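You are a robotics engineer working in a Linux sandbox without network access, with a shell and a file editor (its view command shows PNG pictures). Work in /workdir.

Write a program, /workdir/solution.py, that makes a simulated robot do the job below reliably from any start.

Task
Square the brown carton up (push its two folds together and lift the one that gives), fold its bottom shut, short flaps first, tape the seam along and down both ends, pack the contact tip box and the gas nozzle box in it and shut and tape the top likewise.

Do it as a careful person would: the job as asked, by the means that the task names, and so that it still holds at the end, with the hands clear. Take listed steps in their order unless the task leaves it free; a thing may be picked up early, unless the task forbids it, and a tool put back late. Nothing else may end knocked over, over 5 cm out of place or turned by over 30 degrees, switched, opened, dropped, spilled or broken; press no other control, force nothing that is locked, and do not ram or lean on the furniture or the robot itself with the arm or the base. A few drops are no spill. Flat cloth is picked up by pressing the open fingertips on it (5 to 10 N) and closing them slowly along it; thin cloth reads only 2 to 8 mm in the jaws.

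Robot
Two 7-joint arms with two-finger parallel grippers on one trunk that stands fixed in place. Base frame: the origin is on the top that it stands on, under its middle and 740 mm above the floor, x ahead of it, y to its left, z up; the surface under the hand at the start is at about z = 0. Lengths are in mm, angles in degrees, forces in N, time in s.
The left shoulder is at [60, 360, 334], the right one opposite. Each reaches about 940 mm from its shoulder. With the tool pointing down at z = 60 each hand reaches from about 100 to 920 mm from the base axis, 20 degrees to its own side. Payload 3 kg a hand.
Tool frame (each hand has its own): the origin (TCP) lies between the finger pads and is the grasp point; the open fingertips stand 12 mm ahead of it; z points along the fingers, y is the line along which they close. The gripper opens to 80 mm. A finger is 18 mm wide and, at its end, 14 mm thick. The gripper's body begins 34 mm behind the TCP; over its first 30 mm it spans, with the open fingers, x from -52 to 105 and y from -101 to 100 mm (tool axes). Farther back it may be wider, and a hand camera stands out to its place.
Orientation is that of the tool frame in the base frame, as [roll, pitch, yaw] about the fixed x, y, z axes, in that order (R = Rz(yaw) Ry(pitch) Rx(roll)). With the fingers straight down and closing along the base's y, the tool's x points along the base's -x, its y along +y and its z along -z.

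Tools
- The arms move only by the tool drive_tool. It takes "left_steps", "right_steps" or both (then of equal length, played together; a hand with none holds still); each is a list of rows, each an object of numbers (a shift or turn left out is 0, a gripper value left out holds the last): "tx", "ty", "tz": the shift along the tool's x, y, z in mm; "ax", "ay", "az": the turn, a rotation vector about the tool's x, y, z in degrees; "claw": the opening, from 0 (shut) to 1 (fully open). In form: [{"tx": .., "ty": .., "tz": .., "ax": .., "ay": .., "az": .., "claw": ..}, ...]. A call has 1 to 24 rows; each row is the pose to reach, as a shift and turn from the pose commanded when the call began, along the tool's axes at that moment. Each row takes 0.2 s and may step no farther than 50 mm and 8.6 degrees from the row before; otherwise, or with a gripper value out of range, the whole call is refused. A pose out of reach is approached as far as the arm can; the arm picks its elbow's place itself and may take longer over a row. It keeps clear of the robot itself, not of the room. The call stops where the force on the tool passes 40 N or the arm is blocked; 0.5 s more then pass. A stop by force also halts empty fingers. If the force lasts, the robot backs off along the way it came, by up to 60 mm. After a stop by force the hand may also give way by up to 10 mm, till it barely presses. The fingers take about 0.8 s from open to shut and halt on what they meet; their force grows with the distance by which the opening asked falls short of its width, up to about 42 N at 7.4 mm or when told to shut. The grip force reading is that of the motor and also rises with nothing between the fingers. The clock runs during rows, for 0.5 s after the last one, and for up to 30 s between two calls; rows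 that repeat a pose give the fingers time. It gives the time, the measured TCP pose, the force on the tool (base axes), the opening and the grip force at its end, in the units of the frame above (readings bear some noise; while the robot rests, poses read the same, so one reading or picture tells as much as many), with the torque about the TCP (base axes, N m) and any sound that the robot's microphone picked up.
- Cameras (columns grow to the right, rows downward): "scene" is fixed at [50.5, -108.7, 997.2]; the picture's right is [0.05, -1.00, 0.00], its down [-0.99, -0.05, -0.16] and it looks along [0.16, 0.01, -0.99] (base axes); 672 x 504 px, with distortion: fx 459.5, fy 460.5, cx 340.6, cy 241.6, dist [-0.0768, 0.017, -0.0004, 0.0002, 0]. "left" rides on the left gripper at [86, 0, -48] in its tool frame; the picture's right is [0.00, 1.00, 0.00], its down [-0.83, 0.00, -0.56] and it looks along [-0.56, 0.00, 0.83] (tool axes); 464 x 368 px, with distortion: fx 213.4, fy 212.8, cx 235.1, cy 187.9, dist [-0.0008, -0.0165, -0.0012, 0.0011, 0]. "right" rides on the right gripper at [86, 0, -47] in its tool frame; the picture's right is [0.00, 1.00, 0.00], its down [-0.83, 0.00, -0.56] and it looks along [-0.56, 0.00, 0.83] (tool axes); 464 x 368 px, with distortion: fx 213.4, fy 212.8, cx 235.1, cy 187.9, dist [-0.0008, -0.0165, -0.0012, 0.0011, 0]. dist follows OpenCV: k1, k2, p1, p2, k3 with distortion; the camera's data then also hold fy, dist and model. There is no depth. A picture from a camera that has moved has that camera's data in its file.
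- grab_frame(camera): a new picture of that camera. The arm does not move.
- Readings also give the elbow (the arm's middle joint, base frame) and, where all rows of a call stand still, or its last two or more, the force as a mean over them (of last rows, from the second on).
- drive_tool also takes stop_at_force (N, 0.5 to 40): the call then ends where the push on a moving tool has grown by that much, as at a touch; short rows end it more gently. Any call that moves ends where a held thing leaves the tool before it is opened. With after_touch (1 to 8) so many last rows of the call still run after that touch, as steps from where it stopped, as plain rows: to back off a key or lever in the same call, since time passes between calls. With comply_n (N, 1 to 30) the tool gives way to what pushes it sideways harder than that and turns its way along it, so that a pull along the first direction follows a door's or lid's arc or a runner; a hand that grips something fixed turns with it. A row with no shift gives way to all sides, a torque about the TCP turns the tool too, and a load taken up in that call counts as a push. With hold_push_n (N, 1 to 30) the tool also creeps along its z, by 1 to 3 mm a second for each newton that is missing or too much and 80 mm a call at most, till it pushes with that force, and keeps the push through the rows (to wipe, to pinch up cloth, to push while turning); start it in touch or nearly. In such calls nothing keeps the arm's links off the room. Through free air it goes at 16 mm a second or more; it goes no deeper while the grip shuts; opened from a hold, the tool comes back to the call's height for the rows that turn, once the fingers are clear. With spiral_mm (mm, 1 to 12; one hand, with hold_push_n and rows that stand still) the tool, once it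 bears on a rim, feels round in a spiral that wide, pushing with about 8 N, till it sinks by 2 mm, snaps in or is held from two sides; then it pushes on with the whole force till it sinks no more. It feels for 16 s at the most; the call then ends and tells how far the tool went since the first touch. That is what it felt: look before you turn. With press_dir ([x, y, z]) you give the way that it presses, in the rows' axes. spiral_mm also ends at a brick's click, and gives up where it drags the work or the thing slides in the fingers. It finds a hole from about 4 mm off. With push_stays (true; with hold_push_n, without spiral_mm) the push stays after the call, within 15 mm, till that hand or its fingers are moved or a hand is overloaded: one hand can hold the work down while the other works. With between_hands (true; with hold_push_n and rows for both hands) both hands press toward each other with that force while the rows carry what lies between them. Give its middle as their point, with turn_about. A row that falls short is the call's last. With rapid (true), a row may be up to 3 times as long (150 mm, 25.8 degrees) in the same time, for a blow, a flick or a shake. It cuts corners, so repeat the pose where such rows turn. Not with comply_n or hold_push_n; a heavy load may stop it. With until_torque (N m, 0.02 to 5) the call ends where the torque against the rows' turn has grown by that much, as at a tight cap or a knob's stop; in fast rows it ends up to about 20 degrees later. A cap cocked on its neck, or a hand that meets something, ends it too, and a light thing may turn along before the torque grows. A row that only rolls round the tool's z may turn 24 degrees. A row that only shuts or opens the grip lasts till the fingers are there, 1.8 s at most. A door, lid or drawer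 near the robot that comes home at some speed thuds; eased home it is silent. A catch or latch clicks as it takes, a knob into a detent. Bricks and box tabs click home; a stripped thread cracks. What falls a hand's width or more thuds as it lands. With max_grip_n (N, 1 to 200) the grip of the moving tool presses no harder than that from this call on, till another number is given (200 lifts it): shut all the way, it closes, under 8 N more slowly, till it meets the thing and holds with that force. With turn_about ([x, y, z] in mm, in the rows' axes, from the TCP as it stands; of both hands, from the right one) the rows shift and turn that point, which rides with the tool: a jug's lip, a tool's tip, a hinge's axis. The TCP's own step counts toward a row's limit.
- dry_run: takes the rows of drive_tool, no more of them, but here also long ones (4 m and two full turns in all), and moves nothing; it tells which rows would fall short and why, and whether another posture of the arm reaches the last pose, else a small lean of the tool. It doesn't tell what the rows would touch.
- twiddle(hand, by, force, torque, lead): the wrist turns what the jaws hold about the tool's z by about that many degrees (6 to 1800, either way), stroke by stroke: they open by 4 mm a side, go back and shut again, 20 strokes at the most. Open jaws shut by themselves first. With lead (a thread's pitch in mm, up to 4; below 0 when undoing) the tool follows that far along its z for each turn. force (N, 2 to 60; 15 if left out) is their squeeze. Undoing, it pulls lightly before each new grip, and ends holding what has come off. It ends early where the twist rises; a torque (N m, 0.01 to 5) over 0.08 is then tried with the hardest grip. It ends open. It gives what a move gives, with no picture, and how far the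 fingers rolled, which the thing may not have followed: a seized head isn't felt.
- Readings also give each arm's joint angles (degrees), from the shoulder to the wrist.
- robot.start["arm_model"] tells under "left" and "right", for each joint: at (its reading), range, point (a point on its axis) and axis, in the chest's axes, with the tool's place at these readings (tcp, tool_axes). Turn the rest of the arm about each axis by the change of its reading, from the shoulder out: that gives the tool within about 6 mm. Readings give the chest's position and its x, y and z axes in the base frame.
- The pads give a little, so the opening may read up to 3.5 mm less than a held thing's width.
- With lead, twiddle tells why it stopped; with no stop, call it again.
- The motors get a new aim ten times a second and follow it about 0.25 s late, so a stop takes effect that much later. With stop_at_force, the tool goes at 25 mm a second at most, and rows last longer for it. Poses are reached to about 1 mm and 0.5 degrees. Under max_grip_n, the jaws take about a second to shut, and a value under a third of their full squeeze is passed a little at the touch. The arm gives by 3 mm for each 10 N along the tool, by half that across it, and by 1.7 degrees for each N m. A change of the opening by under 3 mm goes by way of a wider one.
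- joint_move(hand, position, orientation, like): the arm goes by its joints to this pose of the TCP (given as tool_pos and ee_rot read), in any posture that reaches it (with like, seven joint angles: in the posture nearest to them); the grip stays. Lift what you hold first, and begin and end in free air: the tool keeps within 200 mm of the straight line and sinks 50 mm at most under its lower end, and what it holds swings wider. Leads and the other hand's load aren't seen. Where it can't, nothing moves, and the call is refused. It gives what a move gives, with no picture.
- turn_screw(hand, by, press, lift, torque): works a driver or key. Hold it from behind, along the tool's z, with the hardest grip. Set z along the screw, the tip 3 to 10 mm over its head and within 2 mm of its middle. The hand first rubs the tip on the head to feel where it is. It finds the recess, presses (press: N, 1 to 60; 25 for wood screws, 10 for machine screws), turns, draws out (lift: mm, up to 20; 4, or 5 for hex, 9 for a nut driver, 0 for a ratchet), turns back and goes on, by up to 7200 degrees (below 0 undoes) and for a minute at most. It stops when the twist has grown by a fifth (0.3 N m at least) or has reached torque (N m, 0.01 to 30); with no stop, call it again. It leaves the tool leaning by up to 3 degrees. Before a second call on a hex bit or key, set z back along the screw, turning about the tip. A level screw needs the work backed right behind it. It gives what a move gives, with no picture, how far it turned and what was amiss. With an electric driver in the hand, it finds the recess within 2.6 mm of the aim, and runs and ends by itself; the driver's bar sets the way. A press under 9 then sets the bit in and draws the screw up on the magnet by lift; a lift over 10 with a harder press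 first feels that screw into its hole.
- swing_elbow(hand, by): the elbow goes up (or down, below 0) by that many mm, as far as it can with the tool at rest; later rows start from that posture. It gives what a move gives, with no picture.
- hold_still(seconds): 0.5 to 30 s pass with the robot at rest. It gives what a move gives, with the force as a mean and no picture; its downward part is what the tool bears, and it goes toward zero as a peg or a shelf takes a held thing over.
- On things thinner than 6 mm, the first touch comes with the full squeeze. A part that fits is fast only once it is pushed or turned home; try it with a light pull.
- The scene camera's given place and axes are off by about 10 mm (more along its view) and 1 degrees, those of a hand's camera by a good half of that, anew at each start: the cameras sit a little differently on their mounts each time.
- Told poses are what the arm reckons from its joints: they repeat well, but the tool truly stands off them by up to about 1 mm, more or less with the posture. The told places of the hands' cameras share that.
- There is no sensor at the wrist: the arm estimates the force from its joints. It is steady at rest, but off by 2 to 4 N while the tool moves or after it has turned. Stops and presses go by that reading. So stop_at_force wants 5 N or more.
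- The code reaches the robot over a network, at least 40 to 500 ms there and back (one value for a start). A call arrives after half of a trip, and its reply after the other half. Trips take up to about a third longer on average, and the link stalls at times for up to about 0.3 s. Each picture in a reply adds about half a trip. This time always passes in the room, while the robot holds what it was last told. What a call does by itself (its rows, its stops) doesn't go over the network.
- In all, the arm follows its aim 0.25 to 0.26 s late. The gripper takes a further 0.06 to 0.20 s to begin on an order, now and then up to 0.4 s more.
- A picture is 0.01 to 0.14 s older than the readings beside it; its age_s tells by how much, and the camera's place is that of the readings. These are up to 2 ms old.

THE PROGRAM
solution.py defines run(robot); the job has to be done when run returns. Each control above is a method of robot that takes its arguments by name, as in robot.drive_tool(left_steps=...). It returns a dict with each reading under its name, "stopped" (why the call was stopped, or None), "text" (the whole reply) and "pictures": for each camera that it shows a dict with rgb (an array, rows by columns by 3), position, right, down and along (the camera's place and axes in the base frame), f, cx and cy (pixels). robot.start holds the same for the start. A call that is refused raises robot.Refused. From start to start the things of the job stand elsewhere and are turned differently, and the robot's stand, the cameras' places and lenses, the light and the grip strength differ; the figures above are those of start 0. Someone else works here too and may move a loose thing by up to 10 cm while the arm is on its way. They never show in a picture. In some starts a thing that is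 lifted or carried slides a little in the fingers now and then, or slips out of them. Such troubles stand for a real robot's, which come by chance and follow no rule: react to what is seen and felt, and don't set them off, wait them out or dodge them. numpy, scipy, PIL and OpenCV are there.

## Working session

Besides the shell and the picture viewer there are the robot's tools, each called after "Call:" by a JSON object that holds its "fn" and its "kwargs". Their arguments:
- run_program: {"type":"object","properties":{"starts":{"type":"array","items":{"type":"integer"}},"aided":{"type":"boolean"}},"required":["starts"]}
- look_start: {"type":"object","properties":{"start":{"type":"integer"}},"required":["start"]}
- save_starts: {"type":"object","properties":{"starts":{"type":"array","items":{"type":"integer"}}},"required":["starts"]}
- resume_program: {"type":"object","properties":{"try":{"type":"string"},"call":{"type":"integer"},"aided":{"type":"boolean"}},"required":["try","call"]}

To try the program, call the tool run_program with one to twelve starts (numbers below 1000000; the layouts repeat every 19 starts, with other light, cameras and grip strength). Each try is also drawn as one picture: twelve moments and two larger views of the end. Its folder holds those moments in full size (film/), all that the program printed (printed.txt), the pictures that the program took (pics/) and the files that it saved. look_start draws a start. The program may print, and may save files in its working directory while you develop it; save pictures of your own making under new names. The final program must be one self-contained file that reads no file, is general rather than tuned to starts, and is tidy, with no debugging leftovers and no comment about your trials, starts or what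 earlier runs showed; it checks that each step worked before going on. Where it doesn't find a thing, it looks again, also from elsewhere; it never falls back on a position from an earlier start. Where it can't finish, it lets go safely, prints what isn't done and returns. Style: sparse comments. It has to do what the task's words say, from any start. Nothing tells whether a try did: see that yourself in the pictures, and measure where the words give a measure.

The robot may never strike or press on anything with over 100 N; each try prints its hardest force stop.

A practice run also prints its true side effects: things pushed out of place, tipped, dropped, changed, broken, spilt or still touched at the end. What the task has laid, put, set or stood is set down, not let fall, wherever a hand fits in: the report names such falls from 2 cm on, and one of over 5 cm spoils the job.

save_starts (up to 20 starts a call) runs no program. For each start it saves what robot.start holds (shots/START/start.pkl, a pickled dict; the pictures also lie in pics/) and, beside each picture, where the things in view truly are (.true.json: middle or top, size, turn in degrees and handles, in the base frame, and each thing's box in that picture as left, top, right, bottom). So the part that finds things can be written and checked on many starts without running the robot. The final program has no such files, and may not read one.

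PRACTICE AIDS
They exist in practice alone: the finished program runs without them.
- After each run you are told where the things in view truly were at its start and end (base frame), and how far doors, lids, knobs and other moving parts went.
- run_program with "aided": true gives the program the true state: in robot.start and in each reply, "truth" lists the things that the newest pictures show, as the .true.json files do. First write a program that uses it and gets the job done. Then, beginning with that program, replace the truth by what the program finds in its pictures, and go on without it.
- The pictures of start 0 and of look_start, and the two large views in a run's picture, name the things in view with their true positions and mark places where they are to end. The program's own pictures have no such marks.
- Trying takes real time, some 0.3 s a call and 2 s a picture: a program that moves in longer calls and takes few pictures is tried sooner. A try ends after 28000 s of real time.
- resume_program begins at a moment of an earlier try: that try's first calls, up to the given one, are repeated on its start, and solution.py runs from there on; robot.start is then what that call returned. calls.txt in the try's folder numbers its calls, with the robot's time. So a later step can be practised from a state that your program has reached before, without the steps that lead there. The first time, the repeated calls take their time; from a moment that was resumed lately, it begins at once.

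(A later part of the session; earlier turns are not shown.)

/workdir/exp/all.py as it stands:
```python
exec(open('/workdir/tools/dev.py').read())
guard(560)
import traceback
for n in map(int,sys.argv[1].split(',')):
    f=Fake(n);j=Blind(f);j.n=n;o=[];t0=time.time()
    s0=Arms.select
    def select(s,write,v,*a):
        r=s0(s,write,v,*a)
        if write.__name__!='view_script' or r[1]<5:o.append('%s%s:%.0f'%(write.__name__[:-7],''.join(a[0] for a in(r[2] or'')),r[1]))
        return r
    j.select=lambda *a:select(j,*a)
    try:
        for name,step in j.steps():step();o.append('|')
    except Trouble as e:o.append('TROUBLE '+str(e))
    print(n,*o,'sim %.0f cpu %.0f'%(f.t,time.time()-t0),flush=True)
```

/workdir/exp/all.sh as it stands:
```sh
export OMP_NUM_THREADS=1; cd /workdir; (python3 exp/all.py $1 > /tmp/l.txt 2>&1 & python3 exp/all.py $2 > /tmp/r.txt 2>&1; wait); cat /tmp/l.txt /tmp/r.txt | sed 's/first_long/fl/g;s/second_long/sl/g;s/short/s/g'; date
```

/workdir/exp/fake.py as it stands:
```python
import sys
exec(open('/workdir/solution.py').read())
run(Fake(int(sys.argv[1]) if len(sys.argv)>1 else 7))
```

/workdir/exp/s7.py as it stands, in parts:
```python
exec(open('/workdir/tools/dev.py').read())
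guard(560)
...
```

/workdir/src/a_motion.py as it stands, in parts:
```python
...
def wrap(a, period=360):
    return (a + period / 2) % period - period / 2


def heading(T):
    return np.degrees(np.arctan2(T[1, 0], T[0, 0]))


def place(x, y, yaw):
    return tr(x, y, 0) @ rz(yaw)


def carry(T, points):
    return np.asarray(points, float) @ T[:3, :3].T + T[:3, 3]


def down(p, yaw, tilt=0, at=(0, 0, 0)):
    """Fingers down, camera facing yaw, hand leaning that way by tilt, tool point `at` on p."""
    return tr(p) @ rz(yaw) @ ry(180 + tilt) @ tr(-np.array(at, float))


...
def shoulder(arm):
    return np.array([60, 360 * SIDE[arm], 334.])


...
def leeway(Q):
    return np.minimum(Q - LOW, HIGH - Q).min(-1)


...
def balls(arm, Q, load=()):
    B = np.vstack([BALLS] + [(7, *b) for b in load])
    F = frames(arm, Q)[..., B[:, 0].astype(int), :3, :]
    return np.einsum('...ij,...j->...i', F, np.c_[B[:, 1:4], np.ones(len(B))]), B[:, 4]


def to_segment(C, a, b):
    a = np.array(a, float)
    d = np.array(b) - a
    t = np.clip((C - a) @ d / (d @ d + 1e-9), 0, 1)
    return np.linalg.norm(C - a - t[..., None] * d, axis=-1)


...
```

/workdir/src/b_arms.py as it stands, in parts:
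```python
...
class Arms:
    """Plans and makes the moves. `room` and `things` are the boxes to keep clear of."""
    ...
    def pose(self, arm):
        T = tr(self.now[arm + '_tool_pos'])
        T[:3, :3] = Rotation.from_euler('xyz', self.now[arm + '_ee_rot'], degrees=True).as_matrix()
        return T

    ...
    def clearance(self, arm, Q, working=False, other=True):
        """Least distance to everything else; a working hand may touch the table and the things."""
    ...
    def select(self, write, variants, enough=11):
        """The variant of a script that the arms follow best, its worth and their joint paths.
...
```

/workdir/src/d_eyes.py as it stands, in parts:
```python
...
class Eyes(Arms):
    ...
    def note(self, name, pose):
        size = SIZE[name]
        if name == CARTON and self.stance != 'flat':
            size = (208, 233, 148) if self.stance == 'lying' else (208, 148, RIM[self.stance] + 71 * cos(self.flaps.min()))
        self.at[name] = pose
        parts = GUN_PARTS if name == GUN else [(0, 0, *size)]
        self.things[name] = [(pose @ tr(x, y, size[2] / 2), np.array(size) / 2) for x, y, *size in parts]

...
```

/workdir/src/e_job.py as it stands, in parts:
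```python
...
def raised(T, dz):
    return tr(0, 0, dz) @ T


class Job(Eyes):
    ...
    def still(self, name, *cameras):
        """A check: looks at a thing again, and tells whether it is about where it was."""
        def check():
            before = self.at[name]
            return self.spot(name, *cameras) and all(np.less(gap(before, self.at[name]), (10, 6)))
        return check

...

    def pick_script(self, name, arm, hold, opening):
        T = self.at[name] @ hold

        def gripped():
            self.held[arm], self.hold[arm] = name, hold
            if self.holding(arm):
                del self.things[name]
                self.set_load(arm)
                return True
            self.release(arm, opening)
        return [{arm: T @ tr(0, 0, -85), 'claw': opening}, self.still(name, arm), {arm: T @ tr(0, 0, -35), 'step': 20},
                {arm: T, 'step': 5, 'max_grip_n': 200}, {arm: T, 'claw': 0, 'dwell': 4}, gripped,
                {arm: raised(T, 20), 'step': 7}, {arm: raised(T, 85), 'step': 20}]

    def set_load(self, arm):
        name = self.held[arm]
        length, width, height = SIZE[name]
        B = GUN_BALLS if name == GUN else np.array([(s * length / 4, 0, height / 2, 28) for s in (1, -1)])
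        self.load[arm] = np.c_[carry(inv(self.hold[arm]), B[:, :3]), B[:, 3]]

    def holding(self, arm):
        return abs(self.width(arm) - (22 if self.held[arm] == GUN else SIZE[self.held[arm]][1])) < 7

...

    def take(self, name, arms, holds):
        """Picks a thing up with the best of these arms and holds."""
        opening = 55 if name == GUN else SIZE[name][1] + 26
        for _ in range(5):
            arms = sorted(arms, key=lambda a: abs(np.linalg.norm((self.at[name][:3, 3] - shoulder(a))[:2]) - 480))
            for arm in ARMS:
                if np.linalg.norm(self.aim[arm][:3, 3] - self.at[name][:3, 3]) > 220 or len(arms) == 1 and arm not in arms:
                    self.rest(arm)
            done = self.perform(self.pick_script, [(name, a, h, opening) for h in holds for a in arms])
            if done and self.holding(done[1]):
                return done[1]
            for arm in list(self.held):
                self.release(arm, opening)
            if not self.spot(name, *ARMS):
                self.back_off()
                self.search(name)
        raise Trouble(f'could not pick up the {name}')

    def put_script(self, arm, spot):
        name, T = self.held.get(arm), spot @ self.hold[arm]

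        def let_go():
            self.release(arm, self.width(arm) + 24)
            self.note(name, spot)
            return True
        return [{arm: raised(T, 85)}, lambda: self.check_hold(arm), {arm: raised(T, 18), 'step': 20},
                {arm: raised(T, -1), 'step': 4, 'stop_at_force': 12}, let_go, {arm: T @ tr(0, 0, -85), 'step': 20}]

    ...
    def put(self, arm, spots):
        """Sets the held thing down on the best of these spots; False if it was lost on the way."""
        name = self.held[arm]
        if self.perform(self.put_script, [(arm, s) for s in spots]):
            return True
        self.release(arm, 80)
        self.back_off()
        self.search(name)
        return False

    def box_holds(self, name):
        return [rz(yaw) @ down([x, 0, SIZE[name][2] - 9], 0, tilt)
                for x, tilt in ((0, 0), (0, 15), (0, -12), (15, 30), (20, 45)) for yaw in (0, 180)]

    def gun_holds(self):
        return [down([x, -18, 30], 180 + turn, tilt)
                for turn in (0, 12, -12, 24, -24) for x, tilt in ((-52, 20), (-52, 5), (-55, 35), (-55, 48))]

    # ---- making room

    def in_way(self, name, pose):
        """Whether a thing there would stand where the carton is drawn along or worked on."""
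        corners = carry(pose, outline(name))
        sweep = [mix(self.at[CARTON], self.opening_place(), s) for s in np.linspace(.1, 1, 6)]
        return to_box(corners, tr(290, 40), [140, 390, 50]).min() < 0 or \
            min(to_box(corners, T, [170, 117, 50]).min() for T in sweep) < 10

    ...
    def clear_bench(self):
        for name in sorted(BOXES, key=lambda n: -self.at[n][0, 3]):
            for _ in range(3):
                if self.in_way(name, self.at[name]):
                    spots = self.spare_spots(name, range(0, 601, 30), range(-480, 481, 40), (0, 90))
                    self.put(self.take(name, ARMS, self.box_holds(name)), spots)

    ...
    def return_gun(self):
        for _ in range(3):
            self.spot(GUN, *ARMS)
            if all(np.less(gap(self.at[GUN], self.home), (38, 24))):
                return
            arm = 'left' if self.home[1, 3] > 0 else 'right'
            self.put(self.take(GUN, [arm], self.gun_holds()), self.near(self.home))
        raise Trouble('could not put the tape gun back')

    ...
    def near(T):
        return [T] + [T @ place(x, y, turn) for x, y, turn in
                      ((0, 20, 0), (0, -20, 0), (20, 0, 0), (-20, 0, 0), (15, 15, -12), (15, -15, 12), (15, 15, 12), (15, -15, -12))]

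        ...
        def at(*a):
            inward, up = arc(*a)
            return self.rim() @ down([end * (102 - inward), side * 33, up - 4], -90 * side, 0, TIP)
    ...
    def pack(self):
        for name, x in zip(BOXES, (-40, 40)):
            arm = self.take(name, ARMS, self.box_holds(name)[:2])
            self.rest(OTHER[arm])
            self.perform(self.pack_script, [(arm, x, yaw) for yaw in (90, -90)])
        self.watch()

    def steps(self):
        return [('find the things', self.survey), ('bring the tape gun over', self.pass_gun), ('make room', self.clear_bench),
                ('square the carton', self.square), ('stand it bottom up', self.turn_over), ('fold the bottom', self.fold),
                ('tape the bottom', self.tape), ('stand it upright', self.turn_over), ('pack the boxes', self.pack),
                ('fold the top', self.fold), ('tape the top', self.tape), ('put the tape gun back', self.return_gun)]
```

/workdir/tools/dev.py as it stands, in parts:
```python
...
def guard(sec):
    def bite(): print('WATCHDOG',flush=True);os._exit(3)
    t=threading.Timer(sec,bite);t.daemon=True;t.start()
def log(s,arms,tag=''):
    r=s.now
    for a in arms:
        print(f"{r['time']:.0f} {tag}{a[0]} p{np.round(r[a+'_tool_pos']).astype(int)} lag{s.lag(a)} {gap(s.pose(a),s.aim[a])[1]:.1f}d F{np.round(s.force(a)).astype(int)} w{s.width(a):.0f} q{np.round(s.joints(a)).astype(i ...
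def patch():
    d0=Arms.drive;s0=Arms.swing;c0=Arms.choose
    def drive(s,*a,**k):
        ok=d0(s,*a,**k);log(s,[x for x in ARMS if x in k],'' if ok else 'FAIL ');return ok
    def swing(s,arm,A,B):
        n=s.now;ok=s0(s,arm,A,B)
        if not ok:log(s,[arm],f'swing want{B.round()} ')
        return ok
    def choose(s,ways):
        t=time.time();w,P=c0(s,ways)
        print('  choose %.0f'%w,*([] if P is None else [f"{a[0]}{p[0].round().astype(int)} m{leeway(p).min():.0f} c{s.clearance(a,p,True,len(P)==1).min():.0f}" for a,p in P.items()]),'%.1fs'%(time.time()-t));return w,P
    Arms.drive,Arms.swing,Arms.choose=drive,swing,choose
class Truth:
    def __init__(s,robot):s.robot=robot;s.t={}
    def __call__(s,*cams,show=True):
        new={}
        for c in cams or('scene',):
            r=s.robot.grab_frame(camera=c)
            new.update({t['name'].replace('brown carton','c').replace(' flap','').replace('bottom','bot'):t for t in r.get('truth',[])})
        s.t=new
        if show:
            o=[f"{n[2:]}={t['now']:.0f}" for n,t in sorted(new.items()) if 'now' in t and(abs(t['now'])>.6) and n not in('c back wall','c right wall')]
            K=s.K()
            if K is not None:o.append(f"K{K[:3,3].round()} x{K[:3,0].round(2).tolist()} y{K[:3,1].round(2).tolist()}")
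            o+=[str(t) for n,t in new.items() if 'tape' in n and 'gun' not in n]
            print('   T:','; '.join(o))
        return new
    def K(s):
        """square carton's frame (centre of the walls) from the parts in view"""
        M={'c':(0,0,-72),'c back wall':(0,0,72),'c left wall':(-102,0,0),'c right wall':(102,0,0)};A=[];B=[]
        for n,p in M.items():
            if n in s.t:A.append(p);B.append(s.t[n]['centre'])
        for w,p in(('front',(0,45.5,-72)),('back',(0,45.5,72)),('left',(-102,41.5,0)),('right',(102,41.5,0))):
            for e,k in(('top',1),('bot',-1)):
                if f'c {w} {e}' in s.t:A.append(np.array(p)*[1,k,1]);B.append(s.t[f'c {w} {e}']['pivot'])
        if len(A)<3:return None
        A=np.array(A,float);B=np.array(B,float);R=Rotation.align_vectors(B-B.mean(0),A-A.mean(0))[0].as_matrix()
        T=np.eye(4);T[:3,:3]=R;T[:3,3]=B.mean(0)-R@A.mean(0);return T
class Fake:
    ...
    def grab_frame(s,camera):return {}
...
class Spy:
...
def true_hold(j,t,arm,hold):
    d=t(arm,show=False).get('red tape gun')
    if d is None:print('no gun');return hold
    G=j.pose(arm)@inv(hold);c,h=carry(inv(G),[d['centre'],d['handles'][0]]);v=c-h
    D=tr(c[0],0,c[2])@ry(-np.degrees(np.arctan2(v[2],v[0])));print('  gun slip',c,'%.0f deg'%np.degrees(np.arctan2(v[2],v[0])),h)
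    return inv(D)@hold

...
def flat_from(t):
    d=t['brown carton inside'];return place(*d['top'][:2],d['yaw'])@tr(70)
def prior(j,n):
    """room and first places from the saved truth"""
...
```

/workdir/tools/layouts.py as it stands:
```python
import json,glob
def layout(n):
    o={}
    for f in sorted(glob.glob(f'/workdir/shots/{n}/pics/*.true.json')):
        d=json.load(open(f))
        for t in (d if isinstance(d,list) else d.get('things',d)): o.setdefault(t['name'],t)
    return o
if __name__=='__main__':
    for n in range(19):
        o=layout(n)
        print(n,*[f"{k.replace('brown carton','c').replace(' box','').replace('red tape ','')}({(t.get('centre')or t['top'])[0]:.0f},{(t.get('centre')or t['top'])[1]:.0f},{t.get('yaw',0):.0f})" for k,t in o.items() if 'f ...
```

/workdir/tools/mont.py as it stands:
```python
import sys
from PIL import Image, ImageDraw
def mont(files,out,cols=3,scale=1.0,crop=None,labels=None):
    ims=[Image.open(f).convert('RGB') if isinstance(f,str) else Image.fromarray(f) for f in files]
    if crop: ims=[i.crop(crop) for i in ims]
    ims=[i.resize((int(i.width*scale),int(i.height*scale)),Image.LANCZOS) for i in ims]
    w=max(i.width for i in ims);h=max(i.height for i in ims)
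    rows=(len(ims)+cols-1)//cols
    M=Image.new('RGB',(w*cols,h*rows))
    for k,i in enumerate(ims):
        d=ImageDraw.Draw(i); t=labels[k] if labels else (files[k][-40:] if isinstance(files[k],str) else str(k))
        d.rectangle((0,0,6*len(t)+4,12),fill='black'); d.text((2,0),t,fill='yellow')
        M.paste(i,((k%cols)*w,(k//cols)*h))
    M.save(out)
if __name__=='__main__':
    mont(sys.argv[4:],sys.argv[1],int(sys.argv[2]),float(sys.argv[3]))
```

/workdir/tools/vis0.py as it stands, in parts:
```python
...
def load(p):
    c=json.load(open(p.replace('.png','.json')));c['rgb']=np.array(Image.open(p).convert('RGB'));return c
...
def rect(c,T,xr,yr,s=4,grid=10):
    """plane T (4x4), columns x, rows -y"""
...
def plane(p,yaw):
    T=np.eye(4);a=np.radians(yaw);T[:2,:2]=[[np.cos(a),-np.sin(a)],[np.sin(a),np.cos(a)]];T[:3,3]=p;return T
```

```bash
cd /workdir; python3 - <<'E'
def rep(a,b):
    global s
    assert a in s,a
    s=s.replace(a,b)
s=open('/workdir/src/e_job.py').read()
a=s.index("    def pick_script(");b=s.index("    def set_load(")
s=s[:a]+'''    def pick_script(self, name, arm, hold, skew, opening):
        """The jaws may come at the thing askew; it turns square to them as they shut."""
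        T = self.at[name] @ tr(hold[:3, 3]) @ skew @ tr(-hold[:3, 3]) @ hold

        def gripped():
            self.held[arm], self.hold[arm] = name, hold
            if self.holding(arm):
                del self.things[name]
                self.set_load(arm)
                return True
        return [{arm: T @ tr(0, 0, -62), 'claw': opening}, self.still(name, arm), {arm: T @ tr(0, 0, -32), 'step': 15},
                {arm: T, 'step': 5}, {arm: T, 'claw': 0, 'dwell': 4}, gripped,
                {arm: raised(T, 20), 'step': 7}, {arm: raised(T, 62), 'step': 20}]

'''+s[b:]
rep('''    def take(self, name, arms, holds):
        """Picks a thing up with the best of these arms and holds."""
        opening = 55 if name == GUN else SIZE[name][1] + 26
''','''    def take(self, name, arms, holds):
        """Picks a thing up with the best of these arms and holds."""
        opening = 55 if name == GUN else SIZE[name][1] + 26
        skews = [rx(r) @ rz(t) for r in (0, 10, -10) for t in (0, 12, -12, 24, -24)] if name == GUN else [rz(0), rz(12), rz(-12)]
''')
rep("[(name, a, h, opening) for h in holds for a in arms])","[(name, a, h, s, opening) for s in skews for h in holds for a in arms], 7)")
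rep("raised(T, 85)}, lambda","raised(T, 62)}, lambda")
rep("let_go, {arm: T @ tr(0, 0, -85), 'step': 20}]","let_go, {arm: T @ tr(0, 0, -62), 'step': 20}]")
rep("[(arm, s) for s in spots]):","[(arm, s) for s in spots], 7):")
a=s.index("        return [down([x, -18, 30], 180 + turn");b=s.index("    # ---- making room")
s=s[:a]+'''        return [down([x, -18, 30], yaw, tilt) for x, yaw, tilt in
                ((-52, 180, 20), (-52, 180, 5), (-55, 180, 35), (-52, 180, -5), (-52, 0, 5), (-62, 0, 15))]

'''+s[b:]
rep('''            self.put(self.take(GUN, [arm], self.gun_holds()), self.near(self.home))
''','''            (hold, spot), *_ = self.select(lambda h, s: [{arm: raised(s @ h, 62)}, {arm: s @ h}],
                                           [(h, s) for s in self.near(self.home) for h in self.gun_holds()], 7)
            self.put(self.take(GUN, [arm], [hold]), [spot] + self.near(self.home))
''')
rep("self.box_holds(name)[:2])","self.box_holds(name))")
open('/workdir/src/e_job.py','w').write(s)
E
cat >> tools/dev.py <<'E'
class Aided(Job):
    """perceives through the truth, and keeps the pictures"""
    count=0
    def survey(s):prior(s,s.n)
    def shoot(s,what,cams,**more):
        pics,t={},{}
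        for c in cams:
            r=s.robot.grab_frame(camera=c);pics[c]=r['pictures'][c];t.update({x['name']:x for x in r.get('truth',[])})
        s.count+=1
        pickle.dump(dict(what=what,pics=pics,truth=t,now={k:v for k,v in s.now.items() if k not in('pictures','truth')},at=dict(s.at),stance=s.stance,flaps=s.flaps.copy(),bottom=s.bottom,hold=dict(s.hold),held=dict(s.held),**more),open(f'look{s.count:03d}.pkl','wb'))
        return t
    def spot(s,name,*cams):
        t=s.shoot(name,cams);p=true_pose(t,name,s)
        if p is None:print('   unseen',name);s.note(name,s.at[name]);return True
        s.note(name,p);print('   see',name,s.stance if name==CARTON else'',p[:2,3],'%.1f'%heading(p),s.flaps if name==CARTON else'',*[f"{k[13:]}={v['now']:.0f}" for k,v in t.items() if 'right wall' in k or 'left wall' in k])
        return True
    def search(s,name):s.spot(name,'scene',*ARMS)
    def spot_hold(s,arm,name,hold):
        d=s.shoot('hold',[arm]+(['scene'] if name==GUN else []),arm=arm).get(name)
        if d is None:print('   unseen',name);return hold
        G=s.pose(arm)@inv(hold)
        if name!=GUN:print('   slip',carry(inv(G),d['centre'])-[0,0,SIZE[name][2]/2]);return hold
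        c,h=carry(inv(G),[d['centre'],d['handles'][0]]);v=c-h;a=np.degrees(np.arctan2(v[2],v[0]));print('   gun slip',c-[0,0,29],'%.0f deg'%a)
        return inv(tr(c[0],0,c[2])@ry(-a)@tr(0,0,-29))@hold if abs(c[0])+abs(c[2]-29)+abs(a)>3 else hold
def true_pose(t,name,s):
    if name!=CARTON:return place(*t[name]['centre'][:2],t[name]['yaw']) if name in t else None
    if s.stance=='flat':return flat_from(t) if 'brown carton inside' in t else None
    T=Truth(None);T.t={k.replace('brown carton','c').replace(' flap','').replace('bottom','bot'):v for k,v in t.items()};K=T.K()
    if K is None:return None
    F=place(K[0,3],K[1,3],90+wrap(heading(K)-90,180))
    for k,v in t.items():
        if 'flap' in k and s.stance in RIM:
            p=carry(inv(F),v['pivot'])
            if p[2]>RIM[s.stance]-15:s.flaps[(0 if p[0]>0 else 1) if abs(p[0])>50 else(2 if p[1]>0 else 3)]=v['now']
    return F
def trial(robot,n,first=0,last=99,setup=None,limit=3000):
    guard(limit);patch();j=(Blind if isinstance(robot,Fake) else Aided)(Spy(robot));j.n=n
    if first:prior(j,n)
    if setup:setup(j)
    for name,step in j.steps()[first:last]:
        print('=====',name,'%.0f'%j.now['time'],flush=True);step()
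    return j
E
python3 - <<'E'
s=open('/workdir/tools/dev.py').read()
a=s.index("    def choose(s,ways):");b=s.index("class Truth:")
s=s[:a]+'''    def select(s,write,v,*a):
        t=time.time();r=c0(s,write,v,*a);P=r[2]
        if write.__name__!='view_script':print(' >',write.__name__,[x for x in r[0] or() if not isinstance(x,(np.ndarray,list))],'%.0f'%r[1],*([] if P is None else [f"{a[0]}{p[0].round().astype(int)} m{leeway(p).min():.0f} c{s.clearance(a,p,True,len(P)==1).min():.0f}" for a,p in P.items()]),'%.1fs'%(time.time()-t))
        return r
    Arms.drive,Arms.swing,Arms.select=drive,swing,select
'''+s[b:]
s=s.replace("c0=Arms.choose","c0=Arms.select")
open('/workdir/tools/dev.py','w').write(s)
E
bash exp/all.sh 0,1,2,4,6,8,16 7,17,3,5,9,10,11,12,15,18
```

```text
0 | pickr:8 putr:10 | pickr:15 putr:15 pickr:15 putr:10 | dragl:12 squarelr:7 | rolllr:-8 TROUBLE the arms cannot follow the planned move sim 170 cpu 7
1 | | pickl:15 putl:12 | dragr:15 squarelr:6 | rolllr:9 | sr:10 sr:12 fllr:15 slr:14 | pickl:8 tapelr:14 putl:6 | rolllr:5 | pickr:13 packr:15 pickl:7 packl:11 | sr:11 sr:12 fllr:10 slr:14 | pickl:9 tapelr:12 putl:7 | | sim 720 cpu 25
2 | pickr:13 putr:13 | pickl:16 putl:15 pickr:15 putr:12 | dragl:13 squarelr:7 | rolllr:-8 TROUBLE the arms cannot follow the planned move sim 164 cpu 5
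4 | | pickl:15 putl:11 | dragr:13 squarelr:6 | rolllr:9 | sr:10 sr:12 fllr:15 slr:14 | pickl:8 tapelr:14 putl:6 | rolllr:5 | pickr:10 packr:15 pickl:11 packl:11 | sr:11 sr:12 fllr:10 slr:14 | pickl:9 tapelr:12 putl:7 | | sim 719 cpu 31
6 | pickr:7 putr:13 | pickl:15 putl:15 pickr:9 putr:13 TROUBLE no free way for the right arm sim 89 cpu 13
8 | pickr:7 putr:10 | pickr:15 putr:12 pickr:9 putr:13 | dragl:13 squarelr:7 | rolllr:-8 TROUBLE the arms cannot follow the planned move sim 177 cpu 8
16 | pickr:11 putr:13 | pickr:15 putr:7 pickr:14 putr:11 | dragl:13 squarelr:7 | rolllr:-8 TROUBLE the arms cannot follow the planned move sim 176 cpu 7
7 | | pickl:10 putl:9 pickl:7 putl:10 | dragr:15 squarelr:7 | rolllr:10 | sl:11 sr:12 fllr:15 slr:14 | pickl:13 tapelr:12 putl:13 | rolllr:10 | pickr:9 packr:15 pickl:10 packl:14 | sr:11 sr:12 fllr:14 slr:14 | pickl:13 tapelr:15 putl:13 | | sim 709 cpu 18
17 | | pickr:15 putr:10 pickr:11 putr:12 | dragr:14 squarelr:7 | rolllr:9 | sl:11 sr:12 fllr:15 slr:14 | pickl:14 tapelr:12 putl:14 | rolllr:6 | pickr:12 packr:15 pickl:13 packl:13 | sr:11 sr:12 fllr:14 slr:14 | pickl:14 tapelr:15 putl:14 | | sim 678 cpu 18
3 | | pickl:15 putl:11 pickl:13 putl:16 | dragr:15 squarelr:7 | rolllr:12 | sl:11 sr:12 fllr:15 slr:14 | pickl:13 tapelr:12 putl:13 | rolllr:10 | pickl:10 packl:15 pickl:14 packl:13 | sr:11 sr:12 fllr:14 slr:14 | pickl:13 tapelr:15 putl:13 | | sim 693 cpu 20
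5 | | pickr:14 putr:11 pickr:15 putr:10 | dragr:13 squarelr:7 | rolllr:12 | sl:11 sr:12 fllr:15 slr:14 | pickl:14 tapelr:12 putl:13 | rolllr:9 | pickr:12 packr:15 pickl:13 packl:13 | sr:11 sr:12 fllr:14 slr:14 | pickl:14 tapelr:15 putl:14 | | sim 681 cpu 18
9 | | pickr:14 putr:11 pickl:12 putl:9 | dragr:15 squarelr:7 | rolllr:10 | sl:11 sr:12 fllr:15 slr:14 | pickl:13 tapelr:12 putl:13 | rolllr:10 | pickr:12 packr:15 pickl:8 packl:12 | sr:11 sr:12 fllr:14 slr:14 | pickl:13 tapelr:15 putl:13 | | sim 701 cpu 19
10 | | pickl:15 putl:12 pickl:16 putl:-13 TROUBLE the arms cannot follow the planned move sim 38 cpu 1
11 | | pickl:15 putl:11 pickl:16 putl:12 | dragr:15 squarelr:7 | rolllr:9 | sl:11 sr:12 fllr:15 slr:14 | pickl:14 tapelr:12 putl:14 | rolllr:10 | pickl:12 packl:14 pickr:15 packr:15 | sr:11 sr:12 fllr:14 slr:14 | pickl:14 tapelr:15 putl:13 | | sim 691 cpu 20
12 | | pickr:14 putr:11 pickl:11 putl:8 | dragr:15 squarelr:7 | rolllr:10 | sl:11 sr:12 fllr:15 slr:14 | pickl:13 tapelr:12 putl:13 | rolllr:10 | pickr:12 packr:15 pickl:8 packl:12 | sr:11 sr:12 fllr:14 slr:14 | pickl:13 tapelr:15 putl:13 | | sim 704 cpu 22
15 | | pickr:15 putr:6 pickl:14 putl:8 | dragr:14 squarelr:7 | rolllr:12 | sl:11 sr:12 fllr:15 slr:14 | pickl:13 tapelr:12 putl:12 | rolllr:10 | pickl:9 packl:14 TROUBLE no free way for the left arm sim 436 cpu 23
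18 | | pickl:15 putl:9 pickl:16 putl:11 | dragr:15 squarelr:7 | rolllr:9 | sl:11 sr:12 fllr:15 slr:14 | pickl:14 tapelr:12 putl:14 | rolllr:7 | pickl:10 packl:15 pickl:10 packl:13 | sr:11 sr:12 fllr:14 slr:14 | pickl:14 tapelr:15 putl:14 | | sim 682 cpu 17
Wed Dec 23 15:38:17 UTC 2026
```

```bash
cd /workdir; cat > solution.py <<'E'
exec(open('/workdir/tools/dev.py').read())
def run(robot):
    trial(robot,7,0,7,limit=1500)
E
python3 exp/fake.py 7 | tail -3
```

```text
367 l p[319 493  88] lag[-0. -0. -0.] 0.0d F[0 0 0] w24 q[-100  -80   98  156   73   83  -73] 
368 l p[319 493  88] lag[-0. -0. -0.] 0.0d F[0 0 0] w80 q[-100  -80   98  156   73   83  -73] 
372 r p[ 533 -401  400] lag[0. 0. 0.] 0.0d F[0 0 0] w80 q[ -5 -15   0 125   0  70  -5] 
```

Call:
{"fn": "run_program", "kwargs": {"starts": [7], "aided": true}}

```text
start 7: the program crashed; ended at 44 s after 28 calls; force stops 0; side effects: tips pack is still touched; picture: runs/036_start7/film.png
truly, at the start (base frame, mm): contact tip box middle [154.0, -220.0, 14.0], turned 167.0 degrees; brown carton inside top [196.0, 168.0, 74.0], turned 21.0 degrees; gas nozzle box middle [101.0, -29.0, 18.0], turned -88.0 degrees; red tape gun middle [246.0, 475.0, 29.0], turned 180.0 degrees; brown carton back top flap middle [283.0, 331.0, 11.0], turned to 0.0 degrees (shut 90.0, open 0.0); brown carton back wall middle [312.0, 255.0, 11.0], turned to 178.0 degrees (shut 90.0, open 0.0); brown carton front top flap middle [152.0, 280.0, 2.0], turned to 0.0 degrees (shut 90.0, open 0.0); brown carton right bottom flap middle [368.0, 194.0, 4.0], turned to -0.0 degrees (shut 90.0, open 0.0); brown carton left top flap middle [126.0, 266.0, 8.0], turned to 0.0 degrees (shut 90.0, open 0.0); brown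 carton back bottom flap middle [342.0, 180.0, 11.0], turned to 0.0 degrees (shut 90.0, open 0.0); brown carton left wall middle [154.0, 194.0, 8.0], turned to 2.0 degrees (shut 90.0, open 0.0)
truly, at the end (base frame, mm): contact tip box middle [210.0, -79.0, 158.0], turned 14.0 degrees; brown carton inside top [196.0, 168.0, 74.0], turned 21.0 degrees; gas nozzle box middle [101.0, -29.0, 18.0], turned -88.0 degrees; brown carton left bottom flap middle [182.0, 121.0, 8.0], turned to 0.0 degrees (shut 90.0, open 0.0); brown carton front bottom flap middle [211.0, 129.0, 2.0], turned to 0.0 degrees (shut 90.0, open 0.0); brown carton left wall middle [154.0, 194.0, 8.0], turned to 2.0 degrees (shut 90.0, open 0.0); brown carton back bottom flap middle [342.0, 180.0, 11.0], turned to 0.0 degrees (shut 90.0, open 0.0); brown carton right bottom flap middle [368.0, 194.0, 4.0], turned to -0.0 degrees (shut 90.0, open 0.0); brown carton left top flap middle [126.0, 266.0, 8.0], turned to 0.0 degrees (shut 90.0, open 0.0); brown carton back wall middle [312.0, 255.0, 11.0], turned to 178.0 degrees (shut 90.0, open 0.0)
truly, parts that move: brown carton back top flap turns from 90 (shut) to 0 (open) degrees: 0 at the start, 0 to 0 on the way, 0 at the end; brown carton back wall turns from 90 (shut) to 0 (open) degrees: 178 at the start, 178 to 178 on the way, 178 at the end; brown carton front top flap turns from 90 (shut) to 0 (open) degrees: 0 at the start, 0 to 0 on the way, 0 at the end; brown carton right bottom flap turns from 90 (shut) to 0 (open) degrees: -0 at the start, -0 to -0 on the way, -0 at the end; brown carton left top flap turns from 90 (shut) to 0 (open) degrees: 0 at the start, 0 to 0 on the way, 0 at the end; brown carton back bottom flap turns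 from 90 (shut) to 0 (open) degrees: 0 at the start, 0 to 0 on the way, 0 at the end; brown carton left wall turns from 90 (shut) to 0 (open) degrees: 2 at the start, 2 to 2 on the way, 2 at the end; brown carton front bottom flap turns from 90 (shut) to 0 (open) degrees: 0 at the start, 0 to 0 on the way, 0 at the end
.] l p[290 -56 197] lag[0. 0. 0.] 0.0d F[ 0 -1  0] w45 q[ 43  22  38 122 -57  91 -14] 
38 swing want[ 47.  43.  68. 123. -75.  84. -24.] l p[290 -56 197] lag[0. 0. 0.] 0.0d F[ 0 -1  0] w45 q[ 43  22  38 122 -57  91 -14] 
REFUSED joint_move left [ 52.  21.  50. 129. -65.  77. -34.] it found no way there; nothing moved
39 FAIL l p[290 -56 197] lag[0. 0. 0.] 0.0d F[ 0 -1  0] w45 q[ 43  22  38 122 -57  91 -14] 
39 swing want[ 52.  21.  50. 129. -65.  77. -34.] l p[290 -56 197] lag[0. 0. 0.] 0.0d F[ 0 -1  0] w45 q[ 43  22  38 122 -57  91 -14] 
REFUSED joint_move left [ 44.  45.  64. 121. -67.  82. -47.] it found no way there; nothing moved
REFUSED joint_move left [ 43.  33.  51. 122. -62.  86. -31.] it found no way there; nothing moved
41 FAIL l p[289 -57 197] lag[0. 0. 0.] 0.0d F[ 0 -1  0] w45 q[ 43  22  38 122 -57  91 -14] 
41 swing want[ 43.  33.  51. 122. -62.  86. -31.] l p[289 -57 197] lag[0. 0. 0.] 0.0d F[ 0 -1  0] w45 q[ 43  22  38 122 -57  91 -14] 
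41 swing want[ 44.  45.  64. 121. -67.  82. -47.] l p[289 -57 197] lag[0. 0. 0.] 0.0d F[ 0 -1  0] w45 q[ 43  22  38 122 -57  91 -14] 
REFUSED joint_move left [ 48.  43.  63. 123. -82.  76. -47.] it found no way there; nothing moved
44 FAIL l p[192 -86 155] lag[0. 0. 0.] 0.0d F[ 0 -1  2] w45 q[ 52  34  46 122 -69 103 -30] 
44 swing want[ 48.  43.  63. 123. -82.  76. -47.] l p[192 -86 155] lag[0. 0. 0.] 0.0d F[ 0 -1  2] w45 q[ 52  34  46 122 -69 103 -30] 
Traceback (most recent call last):
  File "solution.py", line 3, in run
    trial(robot,7,0,7,limit=1500)
    ~~~~~^^^^^^^^^^^^^^^^^^^^^^^^
  File "<string>", line 184, in trial
  File "/workdir/src/e_job.py", line 164, in clear_bench
    self.put(self.take(name, ARMS, self.box_holds(name)), spots)
    ~~~~~~~~^^^^^^^^^^^^^^^^^^^^^^^^^^^^^^^^^^^^^^^^^^^^^^^^^^^^
  File "/workdir/src/e_job.py", line 125, in put
    if self.perform(self.put_script, [(arm, s) for s in spots], 7):
       ~~~~~~~~~~~~^^^^^^^^^^^^^^^^^^^^^^^^^^^^^^^^^^^^^^^^^^^^^^^
  File "/workdir/src/b_arms.py", line 216, in perform
    self.enter({a: P[0] for a, P in plan.items()})
    ~~~~~~~~~~^^^^^^^^^^^^^^^^^^^^^^^^^^^^^^^^^^^^
  File "/workdir/src/b_arms.py", line 188, in enter
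    raise Trouble(f'no free way for the {arm} arm')
<run_path>.Trouble: no free way for the left arm
```

```bash
cd /workdir; cut -c1-230 runs/036_start7/printed.txt | head -40; cat runs/036_start7/calls.txt | cut -c1-200 | tail -22
```

```text
===== find the things 0
===== bring the tape gun over 0
===== make room 0
 > pick_script ['contact tip box', 'left', 71] 10 l[ 46  44  28 100   7  57  52] m51 c20 0.2s
6 l p[533 402 399] lag[-0.1  0.2 -0.4] 0.1d F[ 0  0 -2] w71 q[ -4 -15   0 125   0  70  -5] 
   see contact tip box  [ 154. -220.] 167.0  left wall=2
13 l p[ 185 -227   47] lag[ 0.5 -0.4 -0. ] 0.2d F[ 0  0 -1] w71 q[ 47  46  28 101   7  53  52] 
15 l p[ 171 -223   23] lag[2.4 0.1 3.9] 0.2d F[1 0 0] w71 q[ 48  48  27 103   6  50  52] 
17 l p[ 171 -223   23] lag[2.4 0.1 4. ] 0.3d F[ 0  0 -1] w45 q[ 48  48  27 103   6  50  52] 
18 l p[ 172 -224   42] lag[ 2.9 -0.7  3.5] 0.2d F[ 1  0 -4] w45 q[ 48  46  28 103   7  52  53] 
20 l p[ 171 -224   84] lag[ 2.3 -0.1  3.5] 0.2d F[ 0  0 -3] w45 q[ 46  41  29 105   8  55  53] 
 > put_script ['left'] 9 l[ 49  48  61 120 -75  76 -26] m45 c18 0.0s
REFUSED joint_move left [ 47.  43.  68. 123. -75.  84. -24.] it found no way there; nothing moved
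REFUSED joint_move left [ 38.  27.  48. 122. -61.  92. -15.] it found no way there; nothing moved
36 FAIL l p[290 -56 197] lag[0. 0. 0.] 0.0d F[ 0 -2  0] w45 q[ 43  22  38 122 -57  91 -14] 
REFUSED joint_move left [ 47.  43.  68. 123. -75.  84. -24.] it found no way there; nothing moved
38 FAIL l p[290 -56 197] lag[0. 0. 0.] 0.0d F[ 0 -1  0] w45 q[ 43  22  38 122 -57  91 -14] 
38 swing want[ 47.  43.  68. 123. -75.  84. -24.] l p[290 -56 197] lag[0. 0. 0.] 0.0d F[ 0 -1  0] w45 q[ 43  22  38 122 -57  91 -14] 
38 swing want[ 47.  43.  68. 123. -75.  84. -24.] l p[290 -56 197] lag[0. 0. 0.] 0.0d F[ 0 -1  0] w45 q[ 43  22  38 122 -57  91 -14] 
38 swing want[ 47.  43.  68. 123. -75.  84. -24.] l p[290 -56 197] lag[0. 0. 0.] 0.0d F[ 0 -1  0] w45 q[ 43  22  38 122 -57  91 -14] 
REFUSED joint_move left [ 52.  21.  50. 129. -65.  77. -34.] it found no way there; nothing moved
39 FAIL l p[290 -56 197] lag[0. 0. 0.] 0.0d F[ 0 -1  0] w45 q[ 43  22  38 122 -57  91 -14] 
39 swing want[ 52.  21.  50. 129. -65.  77. -34.] l p[290 -56 197] lag[0. 0. 0.] 0.0d F[ 0 -1  0] w45 q[ 43  22  38 122 -57  91 -14] 
REFUSED joint_move left [ 44.  45.  64. 121. -67.  82. -47.] it found no way there; nothing moved
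REFUSED joint_move left [ 43.  33.  51. 122. -62.  86. -31.] it found no way there; nothing moved
41 FAIL l p[289 -57 197] lag[0. 0. 0.] 0.0d F[ 0 -1  0] w45 q[ 43  22  38 122 -57  91 -14] 
41 swing want[ 43.  33.  51. 122. -62.  86. -31.] l p[289 -57 197] lag[0. 0. 0.] 0.0d F[ 0 -1  0] w45 q[ 43  22  38 122 -57  91 -14] 
41 swing want[ 44.  45.  64. 121. -67.  82. -47.] l p[289 -57 197] lag[0. 0. 0.] 0.0d F[ 0 -1  0] w45 q[ 43  22  38 122 -57  91 -14] 
REFUSED joint_move left [ 48.  43.  63. 123. -82.  76. -47.] it found no way there; nothing moved
44 FAIL l p[192 -86 155] lag[0. 0. 0.] 0.0d F[ 0 -1  2] w45 q[ 52  34  46 122 -69 103 -30] 
44 swing want[ 48.  43.  63. 123. -82.  76. -47.] l p[192 -86 155] lag[0. 0. 0.] 0.0d F[ 0 -1  2] w45 q[ 52  34  46 122 -69 103 -30] 
Traceback (most recent call last):
  File "solution.py", line 3, in run
    trial(robot,7,0,7,limit=1500)
    ~~~~~^^^^^^^^^^^^^^^^^^^^^^^^
  File "<string>", line 184, in trial
1 2.5 s joint_move
2 4.7 s joint_move
3 6.0 s drive_tool
4 8.6 s joint_move
5 11.1 s joint_move
6 11.3 s grab_frame
7 12.6 s drive_tool
8 14.7 s drive_tool
9 16.8 s drive_tool
10 18.2 s drive_tool
11 19.7 s drive_tool
12 23.6 s joint_move
13 28.2 s joint_move
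14 30.8 s joint_move
15 33.6 s joint_move
16 36.3 s drive_tool
17 37.5 s drive_tool
18 38.8 s drive_tool
19 40.6 s drive_tool
20 42.2 s joint_move
21 43.6 s drive_tool
```

View /workdir/runs/036_start7/film.png

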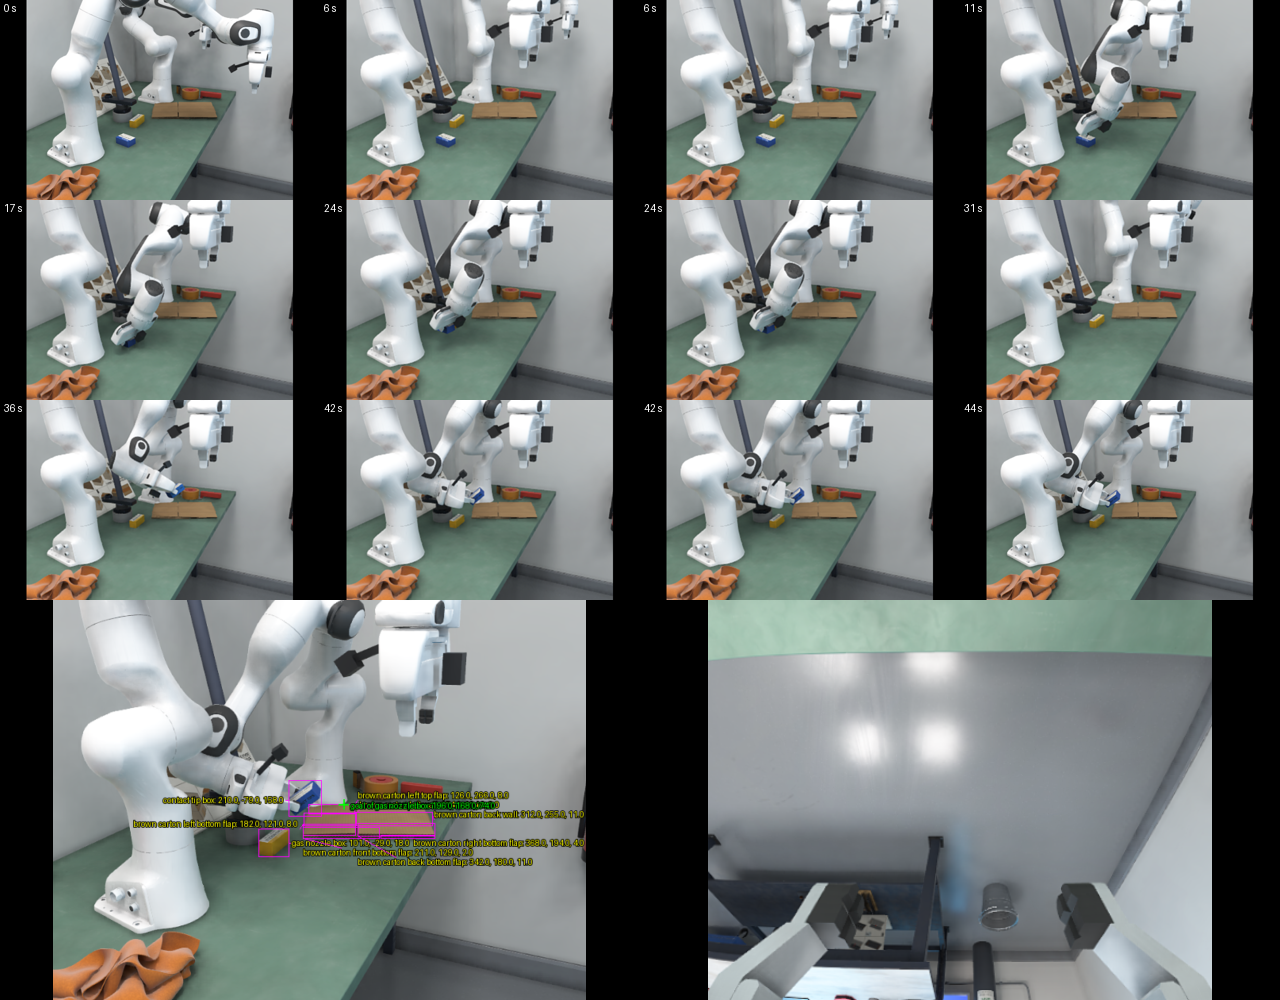

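```bash
cd /workdir; cat > exp/s8.py <<'E'
exec(open('/workdir/tools/dev.py').read())
def parts(arm,q,qo=REST):
    C,R=balls(arm,np.array(q,float));sh=shoulder(arm);ac=shoulder(OTHER[arm])
    D={'base':to_segment(C,ac*[1,1,0],ac)-85-R,'foot':to_segment(C,(0,0,0),(0,0,100))-50-R,'pole':to_segment(C,(0,0,100),(-250,0,1000))-25-R,'vert':to_segment(C,(0,0,0),(0,0,334))-R}
    O,S=balls(OTHER[arm],np.array(qo,float));D['other']=(np.linalg.norm(C[:,None]-O,axis=-1)-S).min(1)-R
    print(q,*[f'{k} {d.min():.0f}@{d.argmin()}{C[d.argmin()].round()}' for k,d in D.items()])
for q in([43,22,38,122,-57,91,-14],[48,48,27,103,6,50,52],[47,46,28,101,7,53,52],[46,41,29,105,8,55,53],[52,34,46,122,-69,103,-30],[38,27,48,122,-61,92,-15],[43,33,51,122,-62,86,-31],[49,48,61,120,-75,76,-26]):parts('left',q)
st=pickle.load(open('shots/7/start.pkl','rb'));print([k for k in st]);print(st['arm_model'].keys())
E
python3 exp/s8.py; python3 - <<'E'
import sys;sys.path.insert(0,'/workdir/tools')
from vis0 import *
import pickle
from mont import mont
ims=[]
for n in (1,4,12,17,0,16):
    c=pickle.load(open(f'/workdir/shots/{n}/start.pkl','rb'))['pictures']['scene']
    T=np.eye(4);T[:3,0]=(1,0,0);T[:3,1]=(0,0,1)
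    if n==0:T=plane((0,0,90),0)
    ims.append(rect(c,T,(-200,150),(-20,500) if n else(-260,260),s=1.2,grid=20));print(n,np.round(c['position']))
mont(ims,'/workdir/v/a.png',4,1)
E
```

```text
[43, 22, 38, 122, -57, 91, -14] base 50@15[ 135. -193.  323.] foot 152@20[199. -46. 213.] pole 170@20[199. -46. 213.] vert 150@13[ 162. -115.  370.] other 103@15[ 135. -193.  323.]
[48, 48, 27, 103, 6, 50, 52] base 25@20[ 186. -297.   73.] foot 174@26[ 125. -209.  115.] pole 199@26[ 125. -209.  115.] vert 214@8[263. -29. 398.] other 220@14[ 255. -208.  215.]
[47, 46, 28, 101, 7, 53, 52] base 30@20[ 198. -310.  107.] foot 194@26[ 136. -222.  147.] pole 219@26[ 136. -222.  147.] vert 223@8[267. -27. 419.] other 206@14[ 266. -218.  246.]
[46, 41, 29, 105, 8, 55, 53] base 28@20[ 189. -296.  132.] foot 185@26[ 127. -208.  174.] pole 208@26[ 127. -208.  174.] vert 224@8[258. -15. 446.] other 191@14[ 258. -208.  273.]
[52, 34, 46, 122, -69, 103, -30] base 37@12[  64. -186.  334.] foot 69@20[110. -44. 191.] pole 73@13[  27. -126.  310.] vert 76@13[  27. -126.  310.] other 79@12[  64. -186.  334.]
[38, 27, 48, 122, -61, 92, -15] base 35@15[  93. -196.  313.] foot 122@20[167. -54. 202.] pole 140@20[167. -54. 202.] vert 128@13[ 131. -121.  359.] other 90@15[  93. -196.  313.]
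[43, 33, 51, 122, -62, 86, -31] base 40@15[  11. -194.  296.] foot 66@20[102. -64. 183.] pole 81@20[102. -64. 183.] vert 90@20[102. -64. 183.] other 91@12[ 117. -180.  352.]
[49, 48, 61, 120, -75, 76, -26] base 48@24[ -44. -233.  135.] foot 25@20[-45. -89. 135.] pole 40@20[-45. -89. 135.] vert 69@20[-45. -89. 135.] other 89@11[  21. -180.  356.]
['stopped', 'text', 'time', 'left_tool_pos', 'left_ee_rot', 'left_ft_force', 'left_ft_torque', 'left_grip_width', 'left_grasp_force', 'left_joint angles', 'left_elbow', 'right_tool_pos', 'right_ee_rot', 'right_ft_force', 'right_ft_torque', 'right_grip_width', 'right_grasp_force', 'right_joint angles', 'right_elbow', 'chest position', 'chest axes', 'pictures', 'arm_model']
dict_keys(['left', 'right'])
1 [ 627. -612.  490.]
4 [ 535. -594.  459.]
12 [ 646. -657.  417.]
17 [ 811. -699.  338.]
0 [  50. -109.  997.]
16 [-621.  573.  545.]
```

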